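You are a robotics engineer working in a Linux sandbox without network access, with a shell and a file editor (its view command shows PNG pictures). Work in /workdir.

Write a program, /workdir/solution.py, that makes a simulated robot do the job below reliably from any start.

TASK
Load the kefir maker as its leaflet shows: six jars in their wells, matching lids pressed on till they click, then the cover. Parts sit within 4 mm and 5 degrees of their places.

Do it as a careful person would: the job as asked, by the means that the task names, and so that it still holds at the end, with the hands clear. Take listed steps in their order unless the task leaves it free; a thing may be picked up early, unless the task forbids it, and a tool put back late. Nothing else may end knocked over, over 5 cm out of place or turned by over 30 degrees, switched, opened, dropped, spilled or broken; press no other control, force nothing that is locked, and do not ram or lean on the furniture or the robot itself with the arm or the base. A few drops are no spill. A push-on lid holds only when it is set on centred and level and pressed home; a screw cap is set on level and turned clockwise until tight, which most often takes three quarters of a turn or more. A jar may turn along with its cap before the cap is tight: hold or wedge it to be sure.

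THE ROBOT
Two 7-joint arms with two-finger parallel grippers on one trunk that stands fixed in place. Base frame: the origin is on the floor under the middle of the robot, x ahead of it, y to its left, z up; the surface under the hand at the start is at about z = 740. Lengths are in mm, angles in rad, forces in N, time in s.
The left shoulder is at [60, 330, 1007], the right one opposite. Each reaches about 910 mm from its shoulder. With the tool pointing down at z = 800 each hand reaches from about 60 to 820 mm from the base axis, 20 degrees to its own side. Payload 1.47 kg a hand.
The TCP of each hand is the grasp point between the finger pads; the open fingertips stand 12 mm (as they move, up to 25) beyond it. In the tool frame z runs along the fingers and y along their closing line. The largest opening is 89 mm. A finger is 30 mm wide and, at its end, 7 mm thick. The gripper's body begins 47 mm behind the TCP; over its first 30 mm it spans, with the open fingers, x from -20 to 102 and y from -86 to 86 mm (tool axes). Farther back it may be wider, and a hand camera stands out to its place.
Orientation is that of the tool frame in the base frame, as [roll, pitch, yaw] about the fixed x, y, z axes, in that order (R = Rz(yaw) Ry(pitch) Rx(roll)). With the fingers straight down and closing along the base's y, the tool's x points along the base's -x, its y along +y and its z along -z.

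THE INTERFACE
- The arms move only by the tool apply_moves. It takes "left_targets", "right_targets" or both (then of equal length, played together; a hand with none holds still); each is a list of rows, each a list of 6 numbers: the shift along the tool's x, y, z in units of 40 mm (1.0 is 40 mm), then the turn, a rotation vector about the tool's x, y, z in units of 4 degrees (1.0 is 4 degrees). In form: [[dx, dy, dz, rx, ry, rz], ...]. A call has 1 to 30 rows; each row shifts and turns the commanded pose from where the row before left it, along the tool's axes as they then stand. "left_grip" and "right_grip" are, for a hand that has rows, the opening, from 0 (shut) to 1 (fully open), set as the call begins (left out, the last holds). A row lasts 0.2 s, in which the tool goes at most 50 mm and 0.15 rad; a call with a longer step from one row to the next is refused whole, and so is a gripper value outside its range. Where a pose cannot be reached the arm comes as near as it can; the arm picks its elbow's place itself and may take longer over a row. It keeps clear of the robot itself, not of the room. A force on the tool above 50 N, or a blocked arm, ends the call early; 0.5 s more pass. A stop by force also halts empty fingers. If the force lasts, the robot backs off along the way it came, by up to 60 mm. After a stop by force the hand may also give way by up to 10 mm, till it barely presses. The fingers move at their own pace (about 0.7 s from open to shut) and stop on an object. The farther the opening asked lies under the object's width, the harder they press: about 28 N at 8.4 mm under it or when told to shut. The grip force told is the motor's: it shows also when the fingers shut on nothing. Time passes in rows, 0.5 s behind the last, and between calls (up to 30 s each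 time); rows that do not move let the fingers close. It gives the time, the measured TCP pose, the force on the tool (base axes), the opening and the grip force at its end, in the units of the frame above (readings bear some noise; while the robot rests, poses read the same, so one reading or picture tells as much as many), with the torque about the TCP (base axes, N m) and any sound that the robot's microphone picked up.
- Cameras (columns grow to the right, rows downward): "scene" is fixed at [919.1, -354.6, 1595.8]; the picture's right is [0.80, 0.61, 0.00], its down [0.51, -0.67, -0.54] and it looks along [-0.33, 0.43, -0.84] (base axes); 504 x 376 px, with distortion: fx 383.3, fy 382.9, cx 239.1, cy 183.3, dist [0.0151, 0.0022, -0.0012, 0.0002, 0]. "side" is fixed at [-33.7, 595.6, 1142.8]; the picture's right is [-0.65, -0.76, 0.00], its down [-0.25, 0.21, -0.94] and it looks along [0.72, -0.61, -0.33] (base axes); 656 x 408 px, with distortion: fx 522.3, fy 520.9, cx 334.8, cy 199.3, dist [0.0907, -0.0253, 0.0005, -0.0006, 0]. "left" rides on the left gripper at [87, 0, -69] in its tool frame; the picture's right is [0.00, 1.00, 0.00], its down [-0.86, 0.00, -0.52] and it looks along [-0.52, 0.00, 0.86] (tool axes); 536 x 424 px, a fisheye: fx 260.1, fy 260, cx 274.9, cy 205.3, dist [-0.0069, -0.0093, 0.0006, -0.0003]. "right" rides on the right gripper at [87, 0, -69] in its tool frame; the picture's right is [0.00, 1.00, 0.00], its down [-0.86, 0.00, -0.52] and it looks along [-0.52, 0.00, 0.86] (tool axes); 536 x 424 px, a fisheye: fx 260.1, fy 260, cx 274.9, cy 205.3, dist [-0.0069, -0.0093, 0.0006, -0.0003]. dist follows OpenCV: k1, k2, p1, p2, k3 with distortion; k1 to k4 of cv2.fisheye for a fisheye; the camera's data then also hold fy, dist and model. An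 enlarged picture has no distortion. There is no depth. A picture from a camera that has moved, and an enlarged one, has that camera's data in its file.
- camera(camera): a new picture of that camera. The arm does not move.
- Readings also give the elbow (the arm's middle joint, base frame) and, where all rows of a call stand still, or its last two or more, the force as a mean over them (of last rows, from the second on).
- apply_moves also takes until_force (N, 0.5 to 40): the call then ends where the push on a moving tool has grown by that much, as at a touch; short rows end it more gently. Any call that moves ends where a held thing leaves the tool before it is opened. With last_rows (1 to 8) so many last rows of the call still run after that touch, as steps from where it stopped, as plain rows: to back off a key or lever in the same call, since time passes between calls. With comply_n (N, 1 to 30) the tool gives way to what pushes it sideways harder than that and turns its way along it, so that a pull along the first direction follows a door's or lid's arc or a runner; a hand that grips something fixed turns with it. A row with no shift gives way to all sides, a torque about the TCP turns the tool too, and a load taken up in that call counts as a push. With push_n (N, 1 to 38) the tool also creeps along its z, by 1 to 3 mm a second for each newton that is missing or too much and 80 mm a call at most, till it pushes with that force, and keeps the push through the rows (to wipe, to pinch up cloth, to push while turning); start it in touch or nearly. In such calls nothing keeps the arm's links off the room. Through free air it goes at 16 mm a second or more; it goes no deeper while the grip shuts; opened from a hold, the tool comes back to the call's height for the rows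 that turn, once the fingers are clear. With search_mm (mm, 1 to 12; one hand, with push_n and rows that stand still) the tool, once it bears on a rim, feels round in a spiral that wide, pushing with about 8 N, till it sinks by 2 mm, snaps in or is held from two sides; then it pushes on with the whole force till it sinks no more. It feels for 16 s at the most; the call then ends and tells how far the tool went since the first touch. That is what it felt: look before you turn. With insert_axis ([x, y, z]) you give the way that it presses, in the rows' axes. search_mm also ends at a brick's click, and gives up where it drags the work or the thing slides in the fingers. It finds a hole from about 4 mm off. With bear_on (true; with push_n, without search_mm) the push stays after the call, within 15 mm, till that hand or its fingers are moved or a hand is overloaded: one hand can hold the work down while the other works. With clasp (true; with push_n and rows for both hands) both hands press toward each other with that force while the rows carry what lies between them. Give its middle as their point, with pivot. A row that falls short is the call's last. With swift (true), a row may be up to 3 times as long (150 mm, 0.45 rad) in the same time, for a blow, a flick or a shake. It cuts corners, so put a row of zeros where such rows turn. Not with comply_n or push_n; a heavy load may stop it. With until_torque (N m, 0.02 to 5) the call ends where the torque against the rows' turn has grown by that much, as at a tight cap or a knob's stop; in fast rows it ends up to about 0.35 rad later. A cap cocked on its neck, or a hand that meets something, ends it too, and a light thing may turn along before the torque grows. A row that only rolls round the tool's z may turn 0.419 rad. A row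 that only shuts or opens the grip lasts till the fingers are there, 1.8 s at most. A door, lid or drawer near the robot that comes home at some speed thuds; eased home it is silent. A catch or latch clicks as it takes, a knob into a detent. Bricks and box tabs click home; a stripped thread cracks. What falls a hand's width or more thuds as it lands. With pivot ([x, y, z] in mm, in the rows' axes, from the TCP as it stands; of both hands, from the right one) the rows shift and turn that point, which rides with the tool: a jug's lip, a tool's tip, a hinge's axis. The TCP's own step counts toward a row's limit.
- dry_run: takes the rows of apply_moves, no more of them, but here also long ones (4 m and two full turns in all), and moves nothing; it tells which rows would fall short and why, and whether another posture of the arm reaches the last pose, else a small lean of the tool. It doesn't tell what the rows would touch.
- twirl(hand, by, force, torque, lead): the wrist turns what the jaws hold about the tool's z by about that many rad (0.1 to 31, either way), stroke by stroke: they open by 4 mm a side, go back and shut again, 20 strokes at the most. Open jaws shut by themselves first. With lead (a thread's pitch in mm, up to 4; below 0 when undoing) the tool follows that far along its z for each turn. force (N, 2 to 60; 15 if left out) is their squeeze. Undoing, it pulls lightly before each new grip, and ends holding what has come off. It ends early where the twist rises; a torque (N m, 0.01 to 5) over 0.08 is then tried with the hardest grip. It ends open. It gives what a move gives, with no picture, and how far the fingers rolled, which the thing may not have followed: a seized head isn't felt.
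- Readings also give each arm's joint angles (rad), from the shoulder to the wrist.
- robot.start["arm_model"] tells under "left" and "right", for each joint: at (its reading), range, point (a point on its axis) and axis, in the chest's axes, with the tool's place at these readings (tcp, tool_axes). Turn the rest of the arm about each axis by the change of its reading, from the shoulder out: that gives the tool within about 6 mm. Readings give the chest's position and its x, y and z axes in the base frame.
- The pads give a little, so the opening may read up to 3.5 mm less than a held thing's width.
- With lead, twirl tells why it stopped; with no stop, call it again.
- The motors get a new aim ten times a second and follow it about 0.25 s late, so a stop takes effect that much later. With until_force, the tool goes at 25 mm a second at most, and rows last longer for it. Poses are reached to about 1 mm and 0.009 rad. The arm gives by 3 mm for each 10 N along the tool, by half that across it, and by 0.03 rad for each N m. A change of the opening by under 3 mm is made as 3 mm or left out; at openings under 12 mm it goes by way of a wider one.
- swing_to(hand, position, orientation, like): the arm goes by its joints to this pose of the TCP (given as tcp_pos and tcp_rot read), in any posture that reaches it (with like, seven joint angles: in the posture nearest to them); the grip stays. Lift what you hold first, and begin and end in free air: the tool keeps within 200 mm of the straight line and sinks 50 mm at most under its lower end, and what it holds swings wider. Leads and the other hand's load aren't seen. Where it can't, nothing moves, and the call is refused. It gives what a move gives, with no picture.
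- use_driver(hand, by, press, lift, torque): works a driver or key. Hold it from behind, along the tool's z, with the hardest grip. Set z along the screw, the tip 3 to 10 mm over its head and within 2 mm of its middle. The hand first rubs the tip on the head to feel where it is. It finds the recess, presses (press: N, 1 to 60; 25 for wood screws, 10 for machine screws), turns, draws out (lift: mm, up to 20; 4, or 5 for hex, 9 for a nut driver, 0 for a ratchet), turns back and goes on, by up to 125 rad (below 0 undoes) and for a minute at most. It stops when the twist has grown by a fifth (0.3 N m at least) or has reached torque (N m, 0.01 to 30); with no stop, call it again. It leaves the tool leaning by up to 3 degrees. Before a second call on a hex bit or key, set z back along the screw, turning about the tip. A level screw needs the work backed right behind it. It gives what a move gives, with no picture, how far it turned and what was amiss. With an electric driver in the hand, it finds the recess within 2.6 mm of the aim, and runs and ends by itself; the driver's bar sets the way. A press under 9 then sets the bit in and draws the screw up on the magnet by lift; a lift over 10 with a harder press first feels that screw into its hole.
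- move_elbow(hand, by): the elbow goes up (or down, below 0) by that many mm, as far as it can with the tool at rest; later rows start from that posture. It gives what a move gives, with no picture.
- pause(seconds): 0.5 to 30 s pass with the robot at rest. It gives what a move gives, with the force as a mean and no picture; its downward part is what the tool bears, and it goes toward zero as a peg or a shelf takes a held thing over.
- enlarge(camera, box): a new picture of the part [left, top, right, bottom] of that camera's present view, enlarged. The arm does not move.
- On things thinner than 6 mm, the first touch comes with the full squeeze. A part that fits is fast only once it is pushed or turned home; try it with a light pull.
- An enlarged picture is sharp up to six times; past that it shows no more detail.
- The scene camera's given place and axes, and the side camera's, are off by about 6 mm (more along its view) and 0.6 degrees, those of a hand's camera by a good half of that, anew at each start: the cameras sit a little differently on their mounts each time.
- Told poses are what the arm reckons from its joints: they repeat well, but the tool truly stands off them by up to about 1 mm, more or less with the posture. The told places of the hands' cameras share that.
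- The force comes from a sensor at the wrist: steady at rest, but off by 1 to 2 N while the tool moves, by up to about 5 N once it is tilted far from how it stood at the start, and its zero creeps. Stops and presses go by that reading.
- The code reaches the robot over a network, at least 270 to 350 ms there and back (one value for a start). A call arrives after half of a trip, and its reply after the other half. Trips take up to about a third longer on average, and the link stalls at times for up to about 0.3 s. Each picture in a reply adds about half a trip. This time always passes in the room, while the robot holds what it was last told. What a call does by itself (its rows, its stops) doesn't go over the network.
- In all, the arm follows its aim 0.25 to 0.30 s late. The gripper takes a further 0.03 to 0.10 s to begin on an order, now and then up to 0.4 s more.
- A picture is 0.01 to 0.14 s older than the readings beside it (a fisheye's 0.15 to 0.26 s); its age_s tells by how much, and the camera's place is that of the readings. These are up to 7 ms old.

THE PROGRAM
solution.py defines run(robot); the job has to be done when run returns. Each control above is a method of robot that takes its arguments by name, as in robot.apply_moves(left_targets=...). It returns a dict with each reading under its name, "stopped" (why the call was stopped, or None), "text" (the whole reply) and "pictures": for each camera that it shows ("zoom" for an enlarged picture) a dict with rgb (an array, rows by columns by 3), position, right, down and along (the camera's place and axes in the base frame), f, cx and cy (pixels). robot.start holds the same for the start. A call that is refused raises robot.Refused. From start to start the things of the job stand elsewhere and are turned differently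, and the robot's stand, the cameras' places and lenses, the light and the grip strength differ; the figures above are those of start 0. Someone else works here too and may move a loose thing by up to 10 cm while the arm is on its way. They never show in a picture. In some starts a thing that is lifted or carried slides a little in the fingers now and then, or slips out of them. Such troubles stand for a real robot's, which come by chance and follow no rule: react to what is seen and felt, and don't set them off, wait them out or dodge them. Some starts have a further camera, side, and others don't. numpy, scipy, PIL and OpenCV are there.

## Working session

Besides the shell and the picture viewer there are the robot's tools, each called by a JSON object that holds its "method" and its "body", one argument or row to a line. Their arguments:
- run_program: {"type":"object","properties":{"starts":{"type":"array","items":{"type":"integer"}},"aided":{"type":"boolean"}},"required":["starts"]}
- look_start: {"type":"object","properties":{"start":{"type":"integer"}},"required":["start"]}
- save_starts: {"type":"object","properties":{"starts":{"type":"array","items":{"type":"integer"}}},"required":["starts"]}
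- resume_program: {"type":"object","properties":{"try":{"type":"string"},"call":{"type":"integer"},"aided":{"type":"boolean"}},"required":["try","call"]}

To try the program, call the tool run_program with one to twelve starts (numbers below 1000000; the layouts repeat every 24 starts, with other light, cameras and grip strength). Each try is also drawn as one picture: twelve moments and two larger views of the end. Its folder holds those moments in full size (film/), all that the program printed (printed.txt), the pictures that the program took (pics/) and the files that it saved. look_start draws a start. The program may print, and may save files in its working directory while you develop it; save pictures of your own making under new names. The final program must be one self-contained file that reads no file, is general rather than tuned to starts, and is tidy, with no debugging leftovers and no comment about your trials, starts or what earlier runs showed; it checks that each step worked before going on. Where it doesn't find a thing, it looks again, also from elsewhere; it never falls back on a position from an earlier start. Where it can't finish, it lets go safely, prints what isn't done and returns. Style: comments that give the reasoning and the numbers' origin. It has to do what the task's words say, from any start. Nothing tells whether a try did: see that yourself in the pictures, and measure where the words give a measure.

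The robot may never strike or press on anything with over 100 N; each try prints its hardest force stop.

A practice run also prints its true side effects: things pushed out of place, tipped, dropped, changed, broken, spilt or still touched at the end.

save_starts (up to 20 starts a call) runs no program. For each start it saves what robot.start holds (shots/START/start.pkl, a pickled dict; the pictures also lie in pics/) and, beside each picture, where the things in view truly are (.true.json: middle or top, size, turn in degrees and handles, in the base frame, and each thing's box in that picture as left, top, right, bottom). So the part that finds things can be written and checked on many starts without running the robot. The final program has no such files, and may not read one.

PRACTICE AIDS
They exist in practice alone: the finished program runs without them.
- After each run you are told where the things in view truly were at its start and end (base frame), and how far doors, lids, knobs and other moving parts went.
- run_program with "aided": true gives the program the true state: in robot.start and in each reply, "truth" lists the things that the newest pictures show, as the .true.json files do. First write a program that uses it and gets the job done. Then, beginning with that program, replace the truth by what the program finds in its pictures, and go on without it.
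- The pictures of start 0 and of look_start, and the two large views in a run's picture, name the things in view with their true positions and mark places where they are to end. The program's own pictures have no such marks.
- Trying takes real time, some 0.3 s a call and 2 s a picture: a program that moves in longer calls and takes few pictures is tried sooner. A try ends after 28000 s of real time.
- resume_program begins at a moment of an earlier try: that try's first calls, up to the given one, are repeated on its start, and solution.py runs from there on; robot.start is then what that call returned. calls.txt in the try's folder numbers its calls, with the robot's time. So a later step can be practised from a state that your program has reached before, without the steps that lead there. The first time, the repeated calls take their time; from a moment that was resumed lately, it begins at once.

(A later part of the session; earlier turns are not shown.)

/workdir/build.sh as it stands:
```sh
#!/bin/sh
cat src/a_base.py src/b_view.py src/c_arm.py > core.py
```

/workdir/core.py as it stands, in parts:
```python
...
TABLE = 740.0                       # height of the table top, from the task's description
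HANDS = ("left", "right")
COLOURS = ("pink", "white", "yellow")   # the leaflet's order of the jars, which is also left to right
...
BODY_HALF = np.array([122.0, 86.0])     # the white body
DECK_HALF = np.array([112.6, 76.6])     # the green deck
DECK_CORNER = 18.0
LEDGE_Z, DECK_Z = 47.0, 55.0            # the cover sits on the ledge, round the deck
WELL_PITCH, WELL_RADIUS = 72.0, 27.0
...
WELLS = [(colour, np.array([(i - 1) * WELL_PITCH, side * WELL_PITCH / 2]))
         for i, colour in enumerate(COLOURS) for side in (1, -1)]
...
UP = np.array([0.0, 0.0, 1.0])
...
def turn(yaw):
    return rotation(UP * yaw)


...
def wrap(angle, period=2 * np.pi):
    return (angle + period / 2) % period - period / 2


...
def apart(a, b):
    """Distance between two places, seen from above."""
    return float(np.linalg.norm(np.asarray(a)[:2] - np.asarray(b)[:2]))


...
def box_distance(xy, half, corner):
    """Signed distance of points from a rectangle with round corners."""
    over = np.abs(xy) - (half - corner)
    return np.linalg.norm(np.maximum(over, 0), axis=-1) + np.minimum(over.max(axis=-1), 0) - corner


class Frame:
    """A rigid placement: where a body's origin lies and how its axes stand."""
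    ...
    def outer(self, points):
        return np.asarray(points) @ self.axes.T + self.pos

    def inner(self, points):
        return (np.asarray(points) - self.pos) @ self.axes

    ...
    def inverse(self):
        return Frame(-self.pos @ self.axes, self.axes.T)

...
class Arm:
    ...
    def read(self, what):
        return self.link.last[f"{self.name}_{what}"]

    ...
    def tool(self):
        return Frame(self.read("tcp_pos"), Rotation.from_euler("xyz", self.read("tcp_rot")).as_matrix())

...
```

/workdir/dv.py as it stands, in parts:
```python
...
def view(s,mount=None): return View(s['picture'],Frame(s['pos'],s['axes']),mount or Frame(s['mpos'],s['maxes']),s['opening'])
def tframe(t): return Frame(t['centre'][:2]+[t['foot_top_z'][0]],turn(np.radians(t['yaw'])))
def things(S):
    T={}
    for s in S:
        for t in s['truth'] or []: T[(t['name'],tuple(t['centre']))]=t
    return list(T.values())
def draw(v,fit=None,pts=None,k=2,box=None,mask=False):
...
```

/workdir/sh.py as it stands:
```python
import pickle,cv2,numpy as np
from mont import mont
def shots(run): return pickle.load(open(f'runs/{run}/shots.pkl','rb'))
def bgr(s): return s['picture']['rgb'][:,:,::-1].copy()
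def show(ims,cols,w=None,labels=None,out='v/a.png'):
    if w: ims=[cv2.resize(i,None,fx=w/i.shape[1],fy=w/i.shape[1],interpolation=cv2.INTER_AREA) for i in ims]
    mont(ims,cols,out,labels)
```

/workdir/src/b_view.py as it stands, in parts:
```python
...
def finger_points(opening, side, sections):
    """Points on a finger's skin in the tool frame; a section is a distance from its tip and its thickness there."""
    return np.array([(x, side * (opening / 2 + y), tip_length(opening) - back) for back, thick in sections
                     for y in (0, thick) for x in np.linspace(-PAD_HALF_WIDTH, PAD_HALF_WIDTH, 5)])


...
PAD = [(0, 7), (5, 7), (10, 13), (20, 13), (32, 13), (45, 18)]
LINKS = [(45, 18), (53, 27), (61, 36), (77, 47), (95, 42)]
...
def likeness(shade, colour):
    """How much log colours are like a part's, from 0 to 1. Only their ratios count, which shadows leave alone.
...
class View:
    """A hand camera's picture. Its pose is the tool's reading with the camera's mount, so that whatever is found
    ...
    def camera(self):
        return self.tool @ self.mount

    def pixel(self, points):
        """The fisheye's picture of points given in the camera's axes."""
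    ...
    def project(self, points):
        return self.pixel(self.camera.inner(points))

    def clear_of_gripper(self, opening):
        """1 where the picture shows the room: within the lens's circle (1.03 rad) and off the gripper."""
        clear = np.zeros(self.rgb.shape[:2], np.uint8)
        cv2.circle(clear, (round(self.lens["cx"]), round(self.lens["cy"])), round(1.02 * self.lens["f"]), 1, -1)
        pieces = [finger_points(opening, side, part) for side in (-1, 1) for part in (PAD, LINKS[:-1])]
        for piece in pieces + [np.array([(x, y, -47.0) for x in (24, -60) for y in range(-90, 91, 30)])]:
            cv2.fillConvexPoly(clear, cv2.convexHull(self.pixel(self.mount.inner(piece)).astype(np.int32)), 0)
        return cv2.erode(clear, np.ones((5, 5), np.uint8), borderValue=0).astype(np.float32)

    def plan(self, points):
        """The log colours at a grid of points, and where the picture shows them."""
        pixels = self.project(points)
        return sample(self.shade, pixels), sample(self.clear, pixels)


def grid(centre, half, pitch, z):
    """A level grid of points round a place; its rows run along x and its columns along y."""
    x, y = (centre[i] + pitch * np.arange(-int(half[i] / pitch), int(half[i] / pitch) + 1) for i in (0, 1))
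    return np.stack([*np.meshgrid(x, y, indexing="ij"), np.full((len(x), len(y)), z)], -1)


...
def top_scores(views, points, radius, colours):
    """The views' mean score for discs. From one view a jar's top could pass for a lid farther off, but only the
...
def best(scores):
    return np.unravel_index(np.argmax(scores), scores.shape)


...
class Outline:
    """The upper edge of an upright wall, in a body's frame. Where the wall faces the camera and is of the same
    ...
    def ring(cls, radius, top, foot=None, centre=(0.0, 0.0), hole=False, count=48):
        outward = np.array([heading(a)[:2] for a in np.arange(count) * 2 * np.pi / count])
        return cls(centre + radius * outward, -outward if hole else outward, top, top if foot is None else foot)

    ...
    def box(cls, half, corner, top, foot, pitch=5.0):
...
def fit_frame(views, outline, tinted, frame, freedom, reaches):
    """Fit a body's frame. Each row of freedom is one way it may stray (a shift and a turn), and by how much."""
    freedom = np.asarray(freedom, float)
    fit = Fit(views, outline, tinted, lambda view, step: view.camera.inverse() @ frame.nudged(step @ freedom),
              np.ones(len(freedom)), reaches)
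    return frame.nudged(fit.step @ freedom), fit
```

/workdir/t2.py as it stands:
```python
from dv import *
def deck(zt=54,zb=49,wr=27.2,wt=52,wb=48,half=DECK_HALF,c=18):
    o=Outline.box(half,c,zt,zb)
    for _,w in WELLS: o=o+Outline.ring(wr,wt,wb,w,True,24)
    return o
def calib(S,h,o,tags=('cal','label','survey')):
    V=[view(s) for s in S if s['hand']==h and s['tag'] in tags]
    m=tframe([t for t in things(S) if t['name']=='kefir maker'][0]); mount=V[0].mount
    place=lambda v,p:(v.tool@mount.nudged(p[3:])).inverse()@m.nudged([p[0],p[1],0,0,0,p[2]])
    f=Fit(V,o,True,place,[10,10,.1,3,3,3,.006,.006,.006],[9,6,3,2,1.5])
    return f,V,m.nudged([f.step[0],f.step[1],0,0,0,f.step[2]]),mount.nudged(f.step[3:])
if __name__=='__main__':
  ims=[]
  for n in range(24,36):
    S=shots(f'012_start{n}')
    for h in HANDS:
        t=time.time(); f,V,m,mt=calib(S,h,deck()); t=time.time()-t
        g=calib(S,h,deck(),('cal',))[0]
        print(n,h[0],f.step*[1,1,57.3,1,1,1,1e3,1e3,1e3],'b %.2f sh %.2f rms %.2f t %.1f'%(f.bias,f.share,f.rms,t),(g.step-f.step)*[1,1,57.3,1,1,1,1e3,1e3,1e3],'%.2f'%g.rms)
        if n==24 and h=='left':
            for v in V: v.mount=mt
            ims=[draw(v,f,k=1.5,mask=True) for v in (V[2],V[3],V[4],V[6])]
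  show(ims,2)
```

```bash
cd /workdir && cat > t4.py <<'E'
from t2 import *
DECK=deck(53,47.6,27.5,54.3,47.5,np.array([113.2,77.15]),18.5)
def maker_scores(views,points,yaws):
    green=weight=0
    for v in views:
        shade,clear=v.plan(points); green=green+likeness(shade,'green')*clear; weight=weight+clear
    green=(green/np.maximum(weight,1)).astype(np.float32); seen=np.minimum(weight,1)
    pitch=points[1,0,0]-points[0,0,0]; spots=grid((0,0),(160,160),pitch,0.); out=[]
    for yaw in yaws:
        xy=(spots@turn(yaw))[...,:2]; d=box_distance(xy,DECK_HALF,DECK_CORNER)
        holes=np.min([np.linalg.norm(xy-w,axis=-1) for _,w in WELLS],0)<WELL_RADIUS
        on=(d<0)&~holes; off=(d<16)&~on
        out.append(cv2.filter2D(green,-1,(on/on.sum()-off/off.sum()).astype(np.float32),borderType=cv2.BORDER_CONSTANT))
    return np.array(out)
if __name__=='__main__':
  for n in range(24,36):
    S=shots(f'012_start{n}'); T=things(S); t0=time.time()
    V=[view(s) for s in S if s['tag']=='survey']
    P=grid((600,0),(400,500),4,TABLE+DECK_Z); Y=np.radians(np.arange(0,180,3)); sc=maker_scores(V,P,Y); k,i,j=best(sc)
    m=tframe([t for t in T if t['name']=='kefir maker'][0]); print(n,'maker %.2f'%sc[k,i,j],(P[i,j]-m.pos)[:2],'%.1f'%np.degrees(wrap(Y[k]-m.yaw,np.pi)),'t %.1f'%(time.time()-t0))
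    mts={h:calib(S,h,DECK)[3] for h in HANDS}
    V=[view(s,mts[s['hand']]) for s in S if s['tag']=='survey']
    for name,r,z,cols,cnt in (('jar',22.5,70,COLOURS,2),('lid',26.7,15,COLOURS,2),('cover',13.5,82,['green'],1)):
        t0=time.time(); P=grid((600,0),(400,500),2,TABLE+z); sc=top_scores(V,P,r,cols)
        sc*=box_distance(m.inner(P)[...,:2],BODY_HALF,25)>10
        o=[]
        for c,s in zip(cols,sc):
            for q in range(cnt+1):
                i,j=best(s); t=min([t for t in T if t['name'].endswith(name)],key=lambda t:apart(t['centre'],P[i,j]))
                o.append('%.2f/%.0f'%(s[i,j],apart(t['centre'],P[i,j])) if q<cnt else '(%.2f)'%s[i,j]); s=s*(np.linalg.norm(P-P[i,j],axis=-1)>45)
        print('    ',name,' '.join(o),'t %.1f'%(time.time()-t0))
E
python3 t4.py
```

```text
24 maker 0.73 [3. 1.] 1.0 t 0.3
     jar 0.84/0 0.76/2 (0.50) 0.90/1 0.86/1 (0.37) 0.75/1 0.75/2 (0.30) t 1.1
     lid 0.93/2 0.92/1 (0.29) 1.00/0 0.93/1 (0.40) 0.87/2 0.77/1 (0.37) t 1.0
     cover 0.89/2 (0.03) t 0.9
25 maker 0.63 [ 3. -2.] 1.0 t 0.2
     jar 0.78/0 0.60/2 (0.30) 0.88/1 0.81/0 (0.40) 0.83/1 0.77/1 (0.29) t 1.1
     lid 0.93/1 0.89/1 (0.25) 1.00/1 0.87/1 (0.40) 0.84/1 0.74/1 (0.31) t 1.1
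     cover 0.84/1 (0.06) t 0.9
26 maker 0.83 [2. 6.] -1.0 t 0.2
     jar 0.92/1 0.82/1 (0.23) 0.83/2 0.70/1 (0.40) 0.79/1 0.69/2 (0.43) t 1.0
     lid 0.98/0 0.94/1 (0.30) 1.00/1 0.97/0 (0.44) 0.81/1 0.73/1 (0.27) t 1.0
     cover 0.92/1 (0.02) t 0.9
27 maker 0.78 [ 0. -4.] 2.0 t 0.2
     jar 0.83/0 0.81/1 (0.49) 0.87/0 0.85/1 (0.38) 0.75/1 0.73/1 (0.31) t 1.0
     lid 0.98/1 0.94/1 (0.25) 1.00/1 1.00/1 (0.45) 0.87/0 0.82/0 (0.25) t 1.0
     cover 0.88/1 (0.05) t 0.8
28 maker 0.78 [0. 2.] 1.0 t 0.2
     jar 0.87/1 0.80/1 (0.26) 0.92/1 0.90/2 (0.43) 0.77/1 0.68/3 (0.28) t 1.0
     lid 0.90/1 0.89/1 (0.22) 0.99/1 0.94/1 (0.43) 0.86/1 0.72/1 (0.31) t 1.0
     cover 0.83/1 (0.01) t 0.9
29 maker 0.76 [ 4. -2.] 0.0 t 0.2
     jar 0.79/2 0.79/1 (0.36) 0.93/1 0.78/1 (0.39) 0.75/1 0.70/0 (0.33) t 1.0
     lid 0.95/1 0.90/1 (0.24) 1.00/2 0.99/2 (0.43) 0.90/1 0.85/0 (0.34) t 1.0
     cover 0.91/3 (0.10) t 0.8
30 maker 0.81 [2. 0.] 2.0 t 0.2
     jar 0.91/1 0.75/2 (0.30) 0.95/1 0.91/1 (0.39) 0.83/1 0.75/0 (0.39) t 1.0
     lid 0.88/1 0.81/0 (0.31) 1.00/1 0.90/0 (0.44) 0.77/2 0.68/2 (0.33) t 1.0
     cover 0.81/1 (0.00) t 0.9
31 maker 0.79 [3. 0.] -1.0 t 0.2
     jar 0.87/1 0.83/1 (0.25) 0.88/1 0.79/1 (0.50) 0.74/1 0.72/1 (0.36) t 1.1
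     lid 0.95/1 0.86/0 (0.27) 0.99/1 0.94/1 (0.46) 0.90/1 0.84/1 (0.34) t 1.0
     cover 0.83/1 (0.11) t 0.9
32 maker 0.69 [1. 4.] -1.0 t 0.2
     jar 0.83/1 0.80/2 (0.41) 0.90/1 0.73/1 (0.39) 0.81/2 0.76/1 (0.30) t 1.0
     lid 0.92/1 0.83/1 (0.28) 1.00/1 0.96/1 (0.50) 0.90/1 0.90/1 (0.27) t 1.0
     cover 0.92/1 (0.12) t 0.9
33 maker 0.85 [4. 5.] 0.0 t 0.2
     jar 0.79/1 0.65/1 (0.50) 0.91/1 0.80/2 (0.35) 0.70/0 0.69/0 (0.27) t 1.0
     lid 0.91/1 0.87/0 (0.28) 1.00/0 0.92/2 (0.46) 0.81/1 0.79/0 (0.21) t 1.0
     cover 0.90/1 (0.00) t 0.9
34 maker 0.80 [2. 3.] -1.0 t 0.2
     jar 0.83/1 0.79/1 (0.31) 0.88/2 0.83/2 (0.39) 0.73/3 0.69/2 (0.39) t 1.0
     lid 0.98/1 0.90/1 (0.24) 0.99/1 0.97/1 (0.44) 0.83/1 0.82/1 (0.24) t 1.0
     cover 0.89/1 (0.02) t 0.8
35 maker 0.82 [6. 1.] 0.0 t 0.2
     jar 0.93/0 0.80/1 (0.39) 0.91/0 0.80/1 (0.44) 0.72/1 0.66/0 (0.52) t 1.0
     lid 0.84/0 0.78/1 (0.26) 0.95/2 0.84/1 (0.40) 0.74/1 0.68/1 (0.37) t 1.0
     cover 0.83/3 (0.06) t 0.9
```

```bash
cd /workdir && cat >> dv.py <<'E'
_pix=View.pixel; _clr=View.clear_of_gripper
def _pixel(self,P):
    if self.lens.get('model')=='fisheye': return _pix(self,P)
    l=self.lens; return np.stack([l['cx']+l['f']*P[...,0]/P[...,2],l['cy']+l['f']*P[...,1]/P[...,2]],-1)
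def _clear(self,o):
    if self.lens.get('model')=='fisheye': return _clr(self,o)
    return cv2.erode(np.ones(self.rgb.shape[:2],np.uint8),np.ones((9,9),np.uint8),borderValue=0).astype(np.float32)
View.pixel=_pixel; View.clear_of_gripper=_clear
E
cat > t5.py <<'E'
from t4 import *
XYZ=np.eye(6)[:3]*3
res={'jar':[],'lid':[],'cover':[]}
for n in range(24,36):
    S=shots(f'012_start{n}'); T=things(S)
    mts={h:calib(S,h,DECK)[3] for h in HANDS}
    V=[view(s,mts[s['hand']]) for s in S]
    for t in T:
        k=t['name'].split()[-1]
        if k not in res: continue
        o={'jar':Outline.ring(22.3,70),'lid':Outline.ring(26.7,15),'cover':Outline.ring(14,81,68)}[k]
        f0=tframe(t); W=[v for v in V if np.linalg.norm(v.camera.pos-f0.pos)<450 and apart(v.camera.pos,f0.pos)<0.8*(v.camera.pos[2]-f0.pos[2]-o.top[0])]
        if len(W)<3: continue
        f,fit=fit_frame(W,o,k=='cover',f0,XYZ,[3,2,1.5,1.5]); res[k].append([*(f.pos-f0.pos),fit.bias,fit.share,fit.rms])
for k,r in res.items(): r=np.array(r); print(k,len(r),np.median(r,0),r.std(0))
# cover outline
for z,hx,hy,c in ((58,118.5,82.5,22),(55,118.5,82.5,20),(52,118.5,82.5,20),(52,117.5,81.5,18)):
  R=[];ims=[]
  for n in range(24,36):
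    S=shots(f'012_start{n}'); T=things(S); mts={h:calib(S,h,DECK)[3] for h in HANDS}
    V=[view(s,mts[s['hand']]) for s in S if s['tag']=='survey']
    f0=tframe([t for t in T if t['name'].endswith('cover')][0])
    f,fit=fit_frame(V,Outline.box(np.array([hx,hy]),c,z,0),True,f0,np.eye(6)[[0,1,2,5]]*[3,3,3,0,0,.05],[5,3,2,1.5]); R.append([*(f.pos-f0.pos),np.degrees(wrap(f.yaw-f0.yaw)),fit.bias,fit.share,fit.rms])
    if n<28: ims.append(draw(V[1],fit,k=3,box=(V[1].project(f.pos+UP*40),100)))
  print(z,hx,hy,c,np.mean(R,0),np.std(R,0))
show(ims,2)
E
python3 t5.py
```

```text
jar 32 [ 0.01  0.08 -1.67 -0.5   0.99  0.23] [0.4  0.57 0.48 0.1  0.02 0.04]
lid 46 [ 0.02  0.05 -0.41 -0.01  1.    0.22] [0.53 0.53 0.69 0.1  0.05 0.07]
cover 0 nan nan
58 118.5 82.5 22 [-0.48  0.17 -1.32 -0.15 -0.63  0.84  0.29] [0.54 0.75 0.56 0.26 0.09 0.04 0.03]
55 118.5 82.5 20 [-0.25  0.19 -0.   -0.16 -0.32  0.84  0.29] [0.45 0.72 0.56 0.26 0.08 0.04 0.02]
52 118.5 82.5 20 [-0.04  0.2   1.31 -0.17 -0.01  0.83  0.29] [0.43 0.68 0.58 0.25 0.08 0.03 0.01]
52 117.5 81.5 18 [-0.38  0.01  1.53 -0.19  0.36  0.83  0.29] [0.41 0.78 0.58 0.26 0.15 0.04 0.02]
numpy/_core/fromnumeric.py:3860: RuntimeWarning: Mean of empty slice.
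  return _methods._mean(a, axis=axis, dtype=dtype,
numpy/_core/_methods.py:144: RuntimeWarning: invalid value encountered in scalar divide
  ret = ret.dtype.type(ret / rcount)
numpy/_core/_methods.py:222: RuntimeWarning: Degrees of freedom <= 0 for slice
  ret = _var(a, axis=axis, dtype=dtype, out=out, ddof=ddof,
numpy/_core/_methods.py:180: RuntimeWarning: invalid value encountered in divide
  arrmean = um.true_divide(arrmean, div, out=arrmean,
numpy/_core/_methods.py:214: RuntimeWarning: invalid value encountered in scalar divide
  ret = ret.dtype.type(ret / rcount)
```

View /workdir/v/a.png

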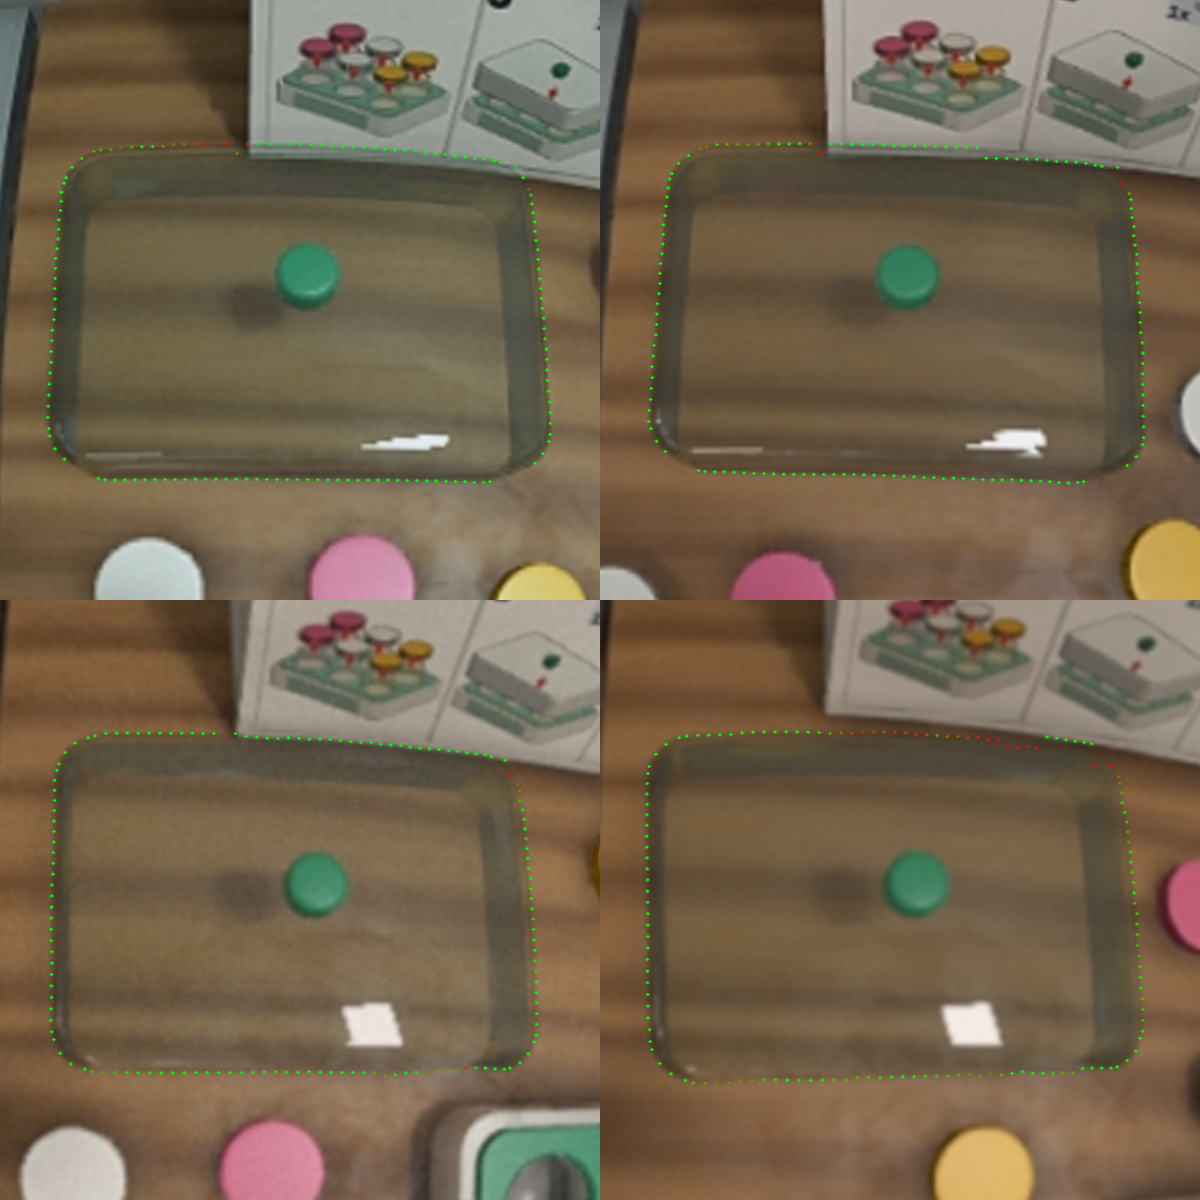

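```bash
cd /workdir && cat > t6.py <<'E'
from t4 import *
OUT={'jar':Outline.ring(21.8,68.4),'lid':Outline.ring(26.7,14.7),'cover':Outline.box(np.array([118.3,82.3]),20,55,0)}
ims=[]
for r in ('011_start1','011_start4','011_start7'):
    S=shots(r); cal={h:calib(S[:8],h,DECK) for h in HANDS}; mts={h:cal[h][3] for h in HANDS}
    print(r,[cal[h][0].step*[1,1,57.3,1,1,1,1e3,1e3,1e3] for h in HANDS])
    for i,s in enumerate(S):
        if s['tag']!='place': continue
        k=s['kind']; o=OUT[k]; V=[view(q,mts[s['hand']]) for q in S[i-2:i+2]]
        held=Frame(s['hpos'],s['haxes']); t=min([t for t in S[i-2]['truth'] if t['name'].endswith(k)],key=lambda t:apart(t['centre'],S[i-1]['at'])); f0=tframe(t)
        line='%5s %6s %s '%(k,s['colour'],s['hand'][0])
        y=V[2].tool.axes[:,1]; x=np.cross(y,-UP); A=np.c_[x,y,UP]; fs=[]
        for v in V[:2]:
            f,fit=fit_frame([v],o,k=='cover',f0,np.eye(6)[[0,1,5]]*[3,3,0,0,0,.05*(k=='cover')],[3,2,1.5,1]); fs.append(f); line+='%s b%.2f s%.2f | '%((f.pos-f0.pos)[:2],fit.bias,fit.share)
        # held: expected from hover fit
        grasp=f0@held.inverse(); e=V[2].tool@grasp.inverse()@fs[0]
        for v in V[2:]:
            free=[[*x*3,0,0,0],[*y*3,0,0,0],[0,0,.01,0,0,0]]+([[0,0,0,0,0,.05]] if k=='cover' else [])
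            f,fit=fit_frame([v],o,k=='cover',e,free,[2,1.5,1,1]); line+='%s b%.2f s%.2f | '%(((f.pos-e.pos)@A)[:2],fit.bias,fit.share)
            if v is V[2] and r=='011_start7': ims.append(draw(v,fit,k=2.2,box=(v.project(f.outer(UP*o.top[0])),85)))
        top=Frame(e.outer(UP*o.top[0]),e.axes); o0=Outline(o.xy,o.outward,0,o.foot-o.top)
        f,fit=fit_frame([V[2]],o0,k=='cover',top,[[*x*3,0,0,0],[*y*3,0,0,0],[0,0,3,0,0,0],[0,0,0,*y*.06],[0,0,0,0,0,.05]],[2,1.5,1,1]); line+='%s %.1f b%.2f'%(((f.pos-top.pos)@A),np.degrees(fit.step[3]*.06),fit.bias)
        print(line)
show(ims,5)
E
python3 t6.py
```

```text
011_start1 [array([ 0.53,  0.53,  0.57, -1.83,  0.37,  5.79, -3.24,  1.26, -6.71]), array([ 0.04, -0.41,  0.66,  0.18, -1.25, -4.59,  3.69,  2.3 , -3.1 ])]
  jar   pink r [ 0.05 -0.24] b-0.19 s0.92 | [-0.41 -0.72] b-1.03 s0.77 | [-0.54  0.18] b-0.02 s0.76 | [-0.38  0.87] b-0.79 s0.62 | [-1.65  0.88 -1.38] 0.9 b-0.05
  jar   pink r [ 0.27 -1.  ] b0.04 s0.90 | [-0.41 -1.5 ] b-0.90 s0.48 | [-1.44  0.35] b0.01 s0.73 | [-0.28  1.04] b-0.07 s0.49 | [-1.82  0.35 -2.22] 1.2 b-0.07
  jar  white r [ 0.16 -0.48] b-0.11 s0.87 | [-0.4  -1.19] b-0.75 s0.60 | [-0.38  0.07] b-0.06 s0.65 | [-0.21  0.6 ] b-0.61 s0.62 | [-1.61  0.74 -1.39] 0.6 b-0.05
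  jar  white r [ 0.59 -1.07] b-0.13 s0.92 | [-0.16 -1.37] b-1.37 s0.67 | [-0.69  0.35] b-0.12 s0.74 | [-0.49  1.16] b-1.07 s0.65 | [-1.86  0.7  -1.49] 0.5 b-0.06
  jar yellow r [ 0.48 -0.68] b0.01 s0.89 | [ 0.51 -1.  ] b0.38 s0.60 | [-0.95  0.89] b-0.05 s0.61 | [-1.28  0.72] b-0.75 s0.48 | [ 0.08 -0.35  1.1 ] 1.8 b0.02
  jar yellow r [ 0.4  -1.25] b0.03 s0.90 | [ 0.15 -1.7 ] b0.36 s0.65 | [-0.46 -0.39] b-0.07 s0.85 | [-0.59 -0.22] b-0.43 s0.52 | [-0.49 -0.45 -0.28] 0.9 b-0.02
  lid   pink l [-0.08  1.11] b-0.06 s0.98 | [-0.51  0.82] b-0.15 s0.85 | [0.39 0.75] b-0.10 s0.82 | [0.02 0.95] b-0.09 s0.60 | [-0.01  0.84 -0.4 ] -0.0 b-0.01
  lid   pink l [0.21 1.05] b-0.14 s1.00 | [0.06 0.49] b-0.18 s0.92 | [0.38 0.68] b-0.02 s0.81 | [-0.19  0.98] b-0.34 s0.52 | [ 0.16  0.62 -0.19] -0.1 b-0.00
  lid  white l [ 1.2  -0.18] b0.13 s1.00 | [0.45 0.15] b0.06 s0.96 | [-2.06 -0.28] b-0.04 s0.96 | [-2.21  0.08] b-0.12 s0.73 | [-2.11 -0.29 -0.09] -0.0 b-0.02
  lid  white l [0.81 0.87] b0.01 s1.00 | [0.41 0.53] b0.10 s0.90 | [0.09 0.19] b0.13 s0.86 | [-0.27  0.39] b0.24 s0.47 | [-0.51  0.15 -0.54] -0.9 b-0.01
  lid yellow l [1.02 0.59] b-0.08 s0.90 | [0.44 0.35] b-0.52 s0.65 | [-0.27  0.07] b0.07 s0.87 | [-0.74  0.49] b-0.21 s0.48 | [0.2  0.03 0.45] 0.2 b0.01
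  lid yellow l [1.24 0.81] b-0.24 s0.90 | [0.58 0.38] b-0.37 s0.83 | [-0.29  1.  ] b0.04 s0.86 | [-0.9   1.26] b-0.42 s0.71 | [0.31 0.87 0.56] 0.4 b0.01
cover  green l [1.08 1.62] b-0.19 s0.89 | [0.8  1.15] b-0.50 s0.81 | [-0.47  1.4 ] b-0.09 s0.71 | [-0.53  1.39] b-0.03 s0.57 | [-0.34  0.57 -0.91] -0.2 b-0.02
011_start4 [array([-0.92, -0.03,  0.21, -2.17, -1.15,  0.21,  0.78, -3.74, -4.12]), array([ 1.07,  0.75,  0.26,  3.76,  2.18,  1.95, -4.67, -6.01, -5.41])]
  jar   pink r [1.76 0.34] b-0.12 s0.94 | [ 1.18 -0.32] b-1.26 s0.71 | [-0.34  0.02] b-0.28 s0.55 | [-0.4  0.6] b-0.53 s0.44 | [-1.31 -0.19 -0.64] 1.3 b-0.04
  jar   pink r [1.32 1.  ] b-0.23 s0.94 | [0.89 0.31] b-1.40 s0.81 | [-0.05  0.83] b-0.15 s0.65 | [0.06 0.47] b-0.32 s0.44 | [-1.57  0.35 -1.88] -0.5 b-0.05
  jar  white r [ 1.98 -0.25] b-0.15 s0.94 | [ 1.47 -0.71] b-1.05 s0.79 | [-0.4 -1. ] b-0.16 s0.58 | [-0.37 -0.33] b-1.02 s0.60 | [-0.66 -0.58 -0.4 ] 1.5 b-0.02
  jar  white r [0.98 0.13] b-0.01 s0.92 | [ 1.12 -0.12] b0.60 s0.46 | [1.07 0.22] b0.08 s0.73 | [ 0.72 -0.21] b-0.42 s0.50 | [ 0.78  0.05 -0.02] -2.9 b0.02
  jar yellow r [1.78 0.01] b-0.01 s0.90 | [ 1.01 -0.6 ] b-1.05 s0.72 | [-0.52 -0.93] b-0.14 s0.83 | [-0.58 -0.69] b-0.68 s0.64 | [ 0.8  -0.95  0.76] 2.3 b0.01
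  jar yellow r [ 1.47 -0.51] b0.02 s0.83 | [ 0.89 -1.02] b-0.58 s0.46 | [-0.59 -0.12] b-0.29 s0.47 | [-0.19 -0.11] b-0.90 s0.47 | [-1.08 -0.01 -1.97] 1.1 b-0.05
  lid   pink l [-0.58 -1.21] b-0.05 s1.00 | [-1.37 -1.38] b-0.11 s0.83 | [ 0.38 -3.36] b0.02 s0.90 | [-0.24 -2.29] b0.21 s0.37 | [ 0.35 -3.33 -0.04] -0.1 b0.00
  lid   pink l [-0.17 -0.5 ] b-0.11 s1.00 | [-0.83 -0.57] b-0.24 s0.83 | [ 0.05 -2.9 ] b0.01 s0.98 | [-0.53 -2.96] b-0.22 s0.68 | [-0.1  -2.95 -0.15] -0.1 b-0.00
  lid  white l [-0.6  -1.52] b0.05 s1.00 | [-1.3  -1.59] b0.02 s0.98 | [0.15 0.55] b-0.01 s0.09 | [-1.98  0.46] b-0.01 s0.06 | [-0.95 -0.14 -0.51] 1.5 b-0.03
011_start7 [array([ 0.16,  0.23, -0.06, -1.26, -2.89,  2.98,  0.45,  1.03,  7.85]), array([-0.89, -0.17,  0.16,  2.48,  0.9 ,  1.42, -0.36,  9.25, -2.49])]
  jar   pink r [-0.46 -0.12] b-0.27 s1.00 | [-0.68 -0.85] b-1.20 s0.58 | [ 0.87 -0.04] b-0.06 s0.64 | [0.61 0.07] b0.21 s0.61 | [ 0.81 -0.06 -0.17] 0.5 b0.00
  jar   pink r [-1.15 -0.19] b-0.17 s0.94 | [-1.3  -1.16] b-0.29 s0.51 | [0.   0.81] b-0.06 s0.69 | [0.31 0.83] b-0.88 s0.48 | [-0.13  0.87 -1.45] 1.6 b-0.04
  jar  white r [0.36 0.12] b-0.12 s0.96 | [-0.2 -0.3] b-1.08 s0.82 | [-0.7   0.22] b-0.23 s0.73 | [-0.74  0.74] b-0.94 s0.68 | [-0.91  0.52 -0.48] 1.3 b-0.03
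  jar  white r [0.46 0.31] b0.01 s0.96 | [-0.14 -0.04] b-0.91 s0.50 | [-1.15  1.64] b-0.18 s0.77 | [-0.88  1.74] b-1.35 s0.42 | [-1.37  1.7  -1.69] 1.5 b-0.05
  jar yellow r [-0.3   0.02] b-0.05 s0.89 | [-0.5  -0.64] b0.23 s0.62 | [-0.84  0.03] b-0.02 s0.49 | [-0.29 -0.19] b-0.54 s0.44 | [ 0.37 -0.14  0.37] 2.3 b0.00
  jar yellow r [0.   0.08] b0.10 s0.83 | [-0.87 -0.33] b-0.68 s0.69 | [-0.76  0.32] b-0.12 s0.75 | [-0.55  0.34] b-0.91 s0.53 | [-0.95  0.39 -1.86] 1.6 b-0.05
  lid   pink r [-0.39 -0.2 ] b0.10 s1.00 | [-0.74 -0.77] b-0.03 s0.83 | [ 0.49 -0.9 ] b0.10 s0.80 | [-0.06 -0.69] b-0.13 s0.83 | [ 0.6  -0.92  0.14] -1.0 b0.01
  lid   pink r [-0.47  0.08] b0.07 s1.00 | [-0.31 -0.68] b0.13 s0.77 | [ 0.21 -0.3 ] b0.16 s0.85 | [-0.35 -0.14] b-0.00 s0.83 | [ 0.48 -0.27  0.53] -1.1 b0.02
  lid  white r [-0.69 -0.52] b-0.03 s1.00 | [-1.09 -1.12] b-0.20 s0.92 | [ 0.78 -0.08] b0.24 s0.83 | [-0.19  0.02] b-0.24 s0.53 | [ 0.55 -0.03 -0.22] -0.9 b0.01
  lid  white l [0.87 0.16] b-0.04 s0.98 | [0.31 0.07] b-0.29 s0.98 | [0.19 1.06] b-0.23 s1.00 | [0.04 1.15] b-0.24 s0.75 | [-0.37  1.05 -0.85] -0.2 b-0.02
  lid yellow l [0.93 0.47] b-0.11 s0.92 | [0.4  0.45] b-0.30 s0.75 | [0.15 0.57] b-0.23 s0.94 | [0.32 0.98] b-0.23 s0.67 | [0.26 0.7  0.1 ] 1.3 b0.00
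  lid yellow r [ 0.19 -0.78] b-0.08 s0.88 | [ 0.11 -0.97] b-0.56 s0.67 | [ 0.11 -0.91] b-0.02 s0.96 | [-0.3  -0.44] b-0.10 s0.79 | [-0.11 -0.89 -0.22] -0.2 b-0.00
cover  green l [0.07 0.08] b-0.54 s0.92 | [-0.08 -0.46] b-1.00 s0.77 | [-0.35 -0.82] b-0.21 s0.97 | [-0.18 -0.82] b-0.20 s0.74 | [-0.31 -0.85 -0.3 ] -0.1 b0.00
```

View /workdir/v/a.png

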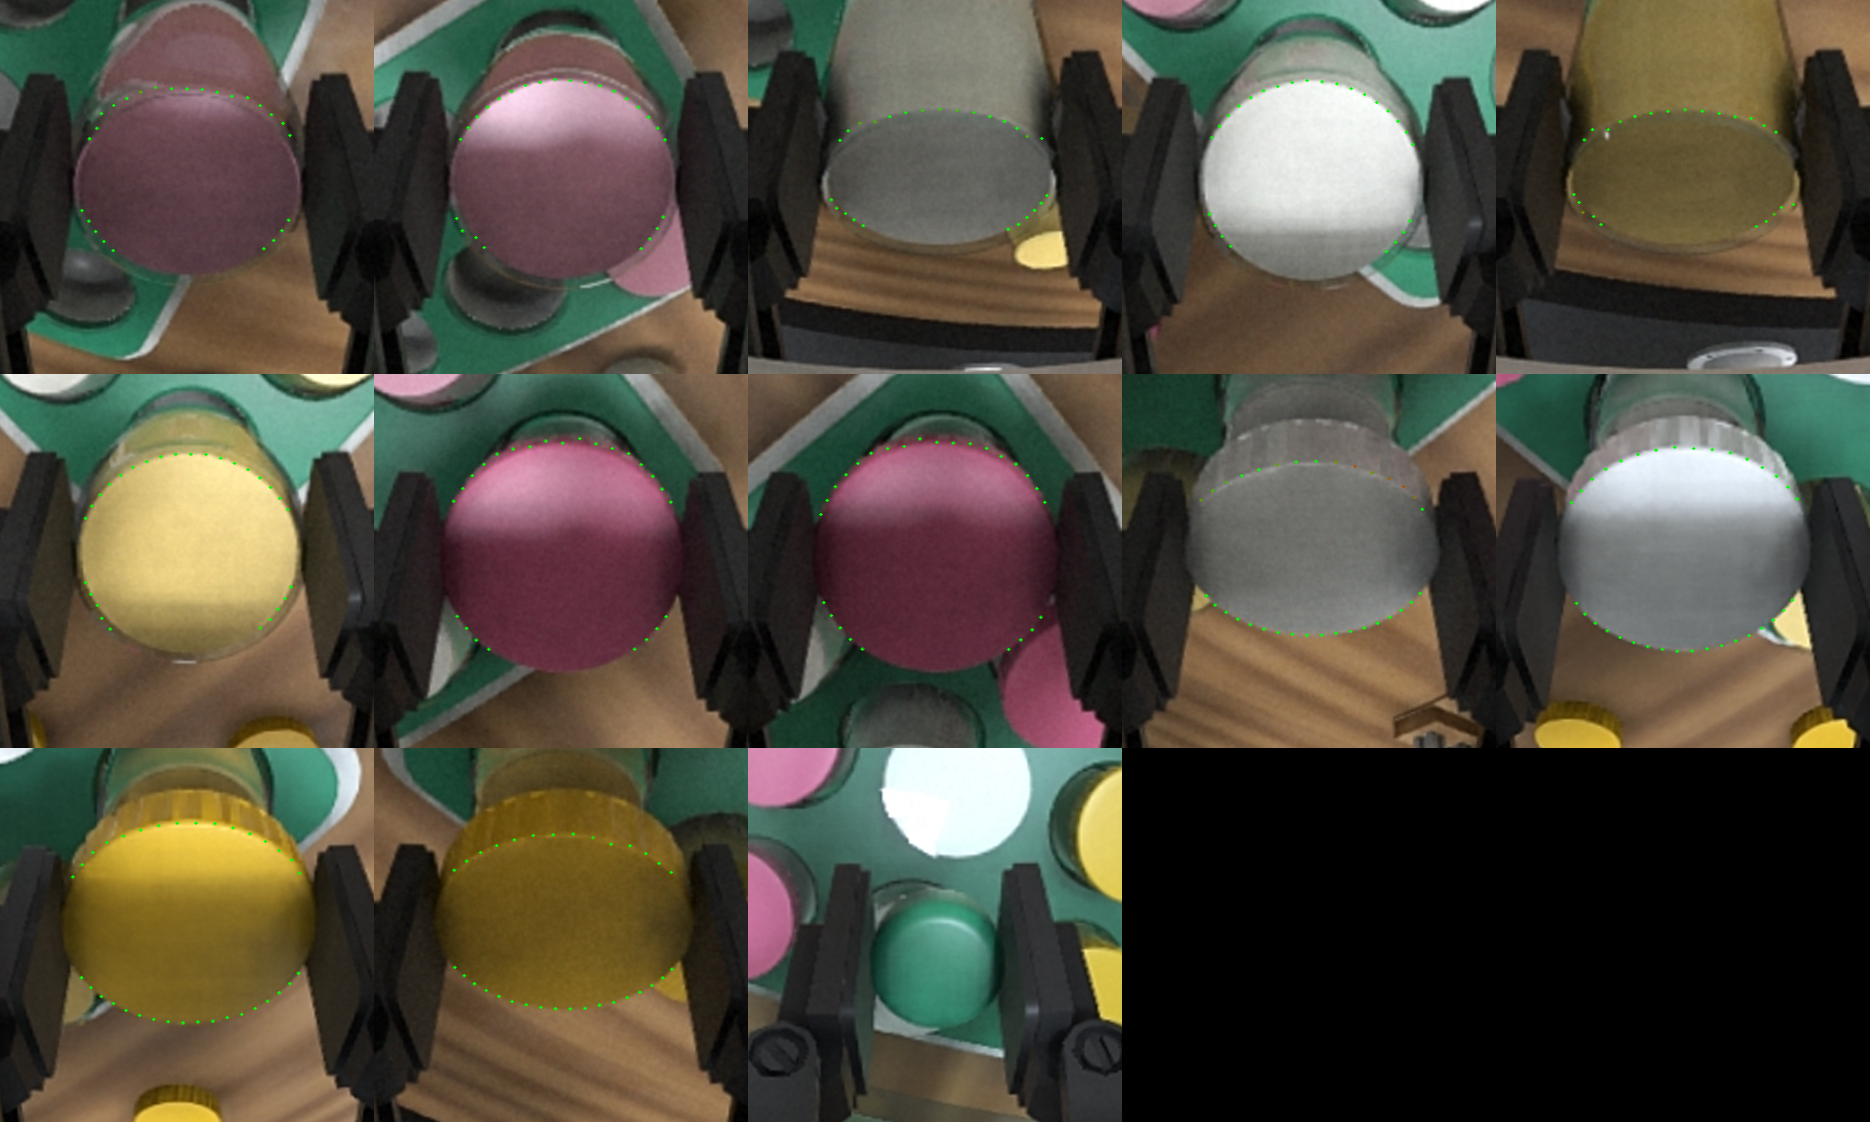

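```bash
cd /workdir && python3 - <<'E'
s=open('/workdir/src/b_view.py').read()
a=s.index("        pieces = [finger_points"); b=s.index("        return cv2.erode(clear")
s=s[:a]+'''        fingers = [self.pixel(self.mount.inner(finger_points(opening, side, sections)))
                   for side in (-1, 1) for sections in (PAD, LINKS[:-1])]
        palm = [(24.0, y, -47.0) for y in range(-90, 91, 10)] + [(0.0, y, -120.0) for y in (90, 0, -90)]
        for shape in [*(cv2.convexHull(f.astype(np.int32)) for f in fingers), self.pixel(self.mount.inner(palm))]:
            cv2.fillPoly(clear, [shape.astype(np.int32)], 0)
'''+s[b:]
open('/workdir/src/b_view.py','w').write(s)
E
sh build.sh; cat > t7.py <<'E'
from t4 import *
import copy
SS=[shots(f'012_start{n}') for n in range(24,36)]
for dx,dy in ((0,0),(-.5,-.5),(.5,.5),(-.5,0),(0,-.5),(-1,-1)):
    r=[];st=[];d=[]
    for S in SS:
        S=[dict(s,picture=dict(s['picture'],cx=s['picture']['cx']+dx,cy=s['picture']['cy']+dy)) for s in S]
        for h in HANDS: f=calib(S,h,DECK)[0]; r.append(f.rms); st.append(f.step[3:]*[1,1,1,1e3,1e3,1e3])
    print(dx,dy,'%.4f'%np.mean(r),np.mean(st,0),np.std(st,0))
for k,rad,z in (('jar',21.2,68.4),('jar',21.5,68.4),('lid',26.7,14.7)):
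  o=[]
  for r in ('011_start1','011_start4','011_start7'):
    S=shots(r); mts={h:calib(S[2:8],h,DECK)[3] for h in HANDS}
    for s in S:
        if s['tag']=='close' and s['kind']==k:
            v=view(s,mts[s['hand']]); ring=Outline.ring(rad,z); f,fit=fit_frame([v],ring,False,Frame(s['at']),np.eye(6)[:2]*3,[3,2,1,.5,.3])
            m=fit.marks[0]; P=v.camera; d=(np.c_[(m[2]-[v.lens['cx'],v.lens['cy']])/v.lens['f'],np.ones(len(m[2]))])@P.axes.T
            q=P.pos+d*((TABLE+z-P.pos[2])/d[:,2])[:,None]; o.append(np.median(np.linalg.norm((q-f.pos)[:,:2],axis=1)))
  print(k,rad,np.array(o))
E
python3 t7.py
```

```text
0 0 0.2382 [-0.87  0.    0.21 -1.33 -2.49 -0.33] [1.95 2.76 3.69 4.02 3.05 4.79]
-0.5 -0.5 0.2391 [-0.84 -0.02  0.24  0.35 -0.63  0.54] [1.96 2.76 3.69 3.93 3.07 4.8 ]
0.5 0.5 0.2385 [-0.89  0.03  0.18 -2.99 -4.34 -1.21] [1.94 2.76 3.69 4.12 3.03 4.79]
-0.5 0 0.2383 [-0.87 -0.03  0.21  0.33 -2.49  0.57] [1.95 2.76 3.69 4.02 3.06 4.78]
0 -0.5 0.2389 [-0.84  0.    0.24 -1.3  -0.63 -0.35] [1.95 2.76 3.69 3.93 3.07 4.81]
-1 -1 0.2412 [-0.81 -0.05  0.28  2.02  1.21  1.42] [1.97 2.76 3.69 3.85 3.09 4.81]
jar 21.2 [21.33 21.25 21.36 21.35 21.36 21.31 21.34 21.16 21.18 21.33 21.34 21.35 21.35 21.14 21.34 21.28 21.3  21.19 21.3  21.15 21.23]
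jar 21.5 [21.34 21.42 21.39 21.36 21.36 21.33 21.38 21.37 21.38 21.34 21.34 21.36 21.38 21.35 21.42 21.3  21.32 21.4  21.43 21.38 21.47]
lid 26.7 [26.65 26.65 26.69 26.7  26.68 26.65 26.59 26.63 26.64 26.7  26.66 26.68 26.62 26.59 26.72 26.63]
```

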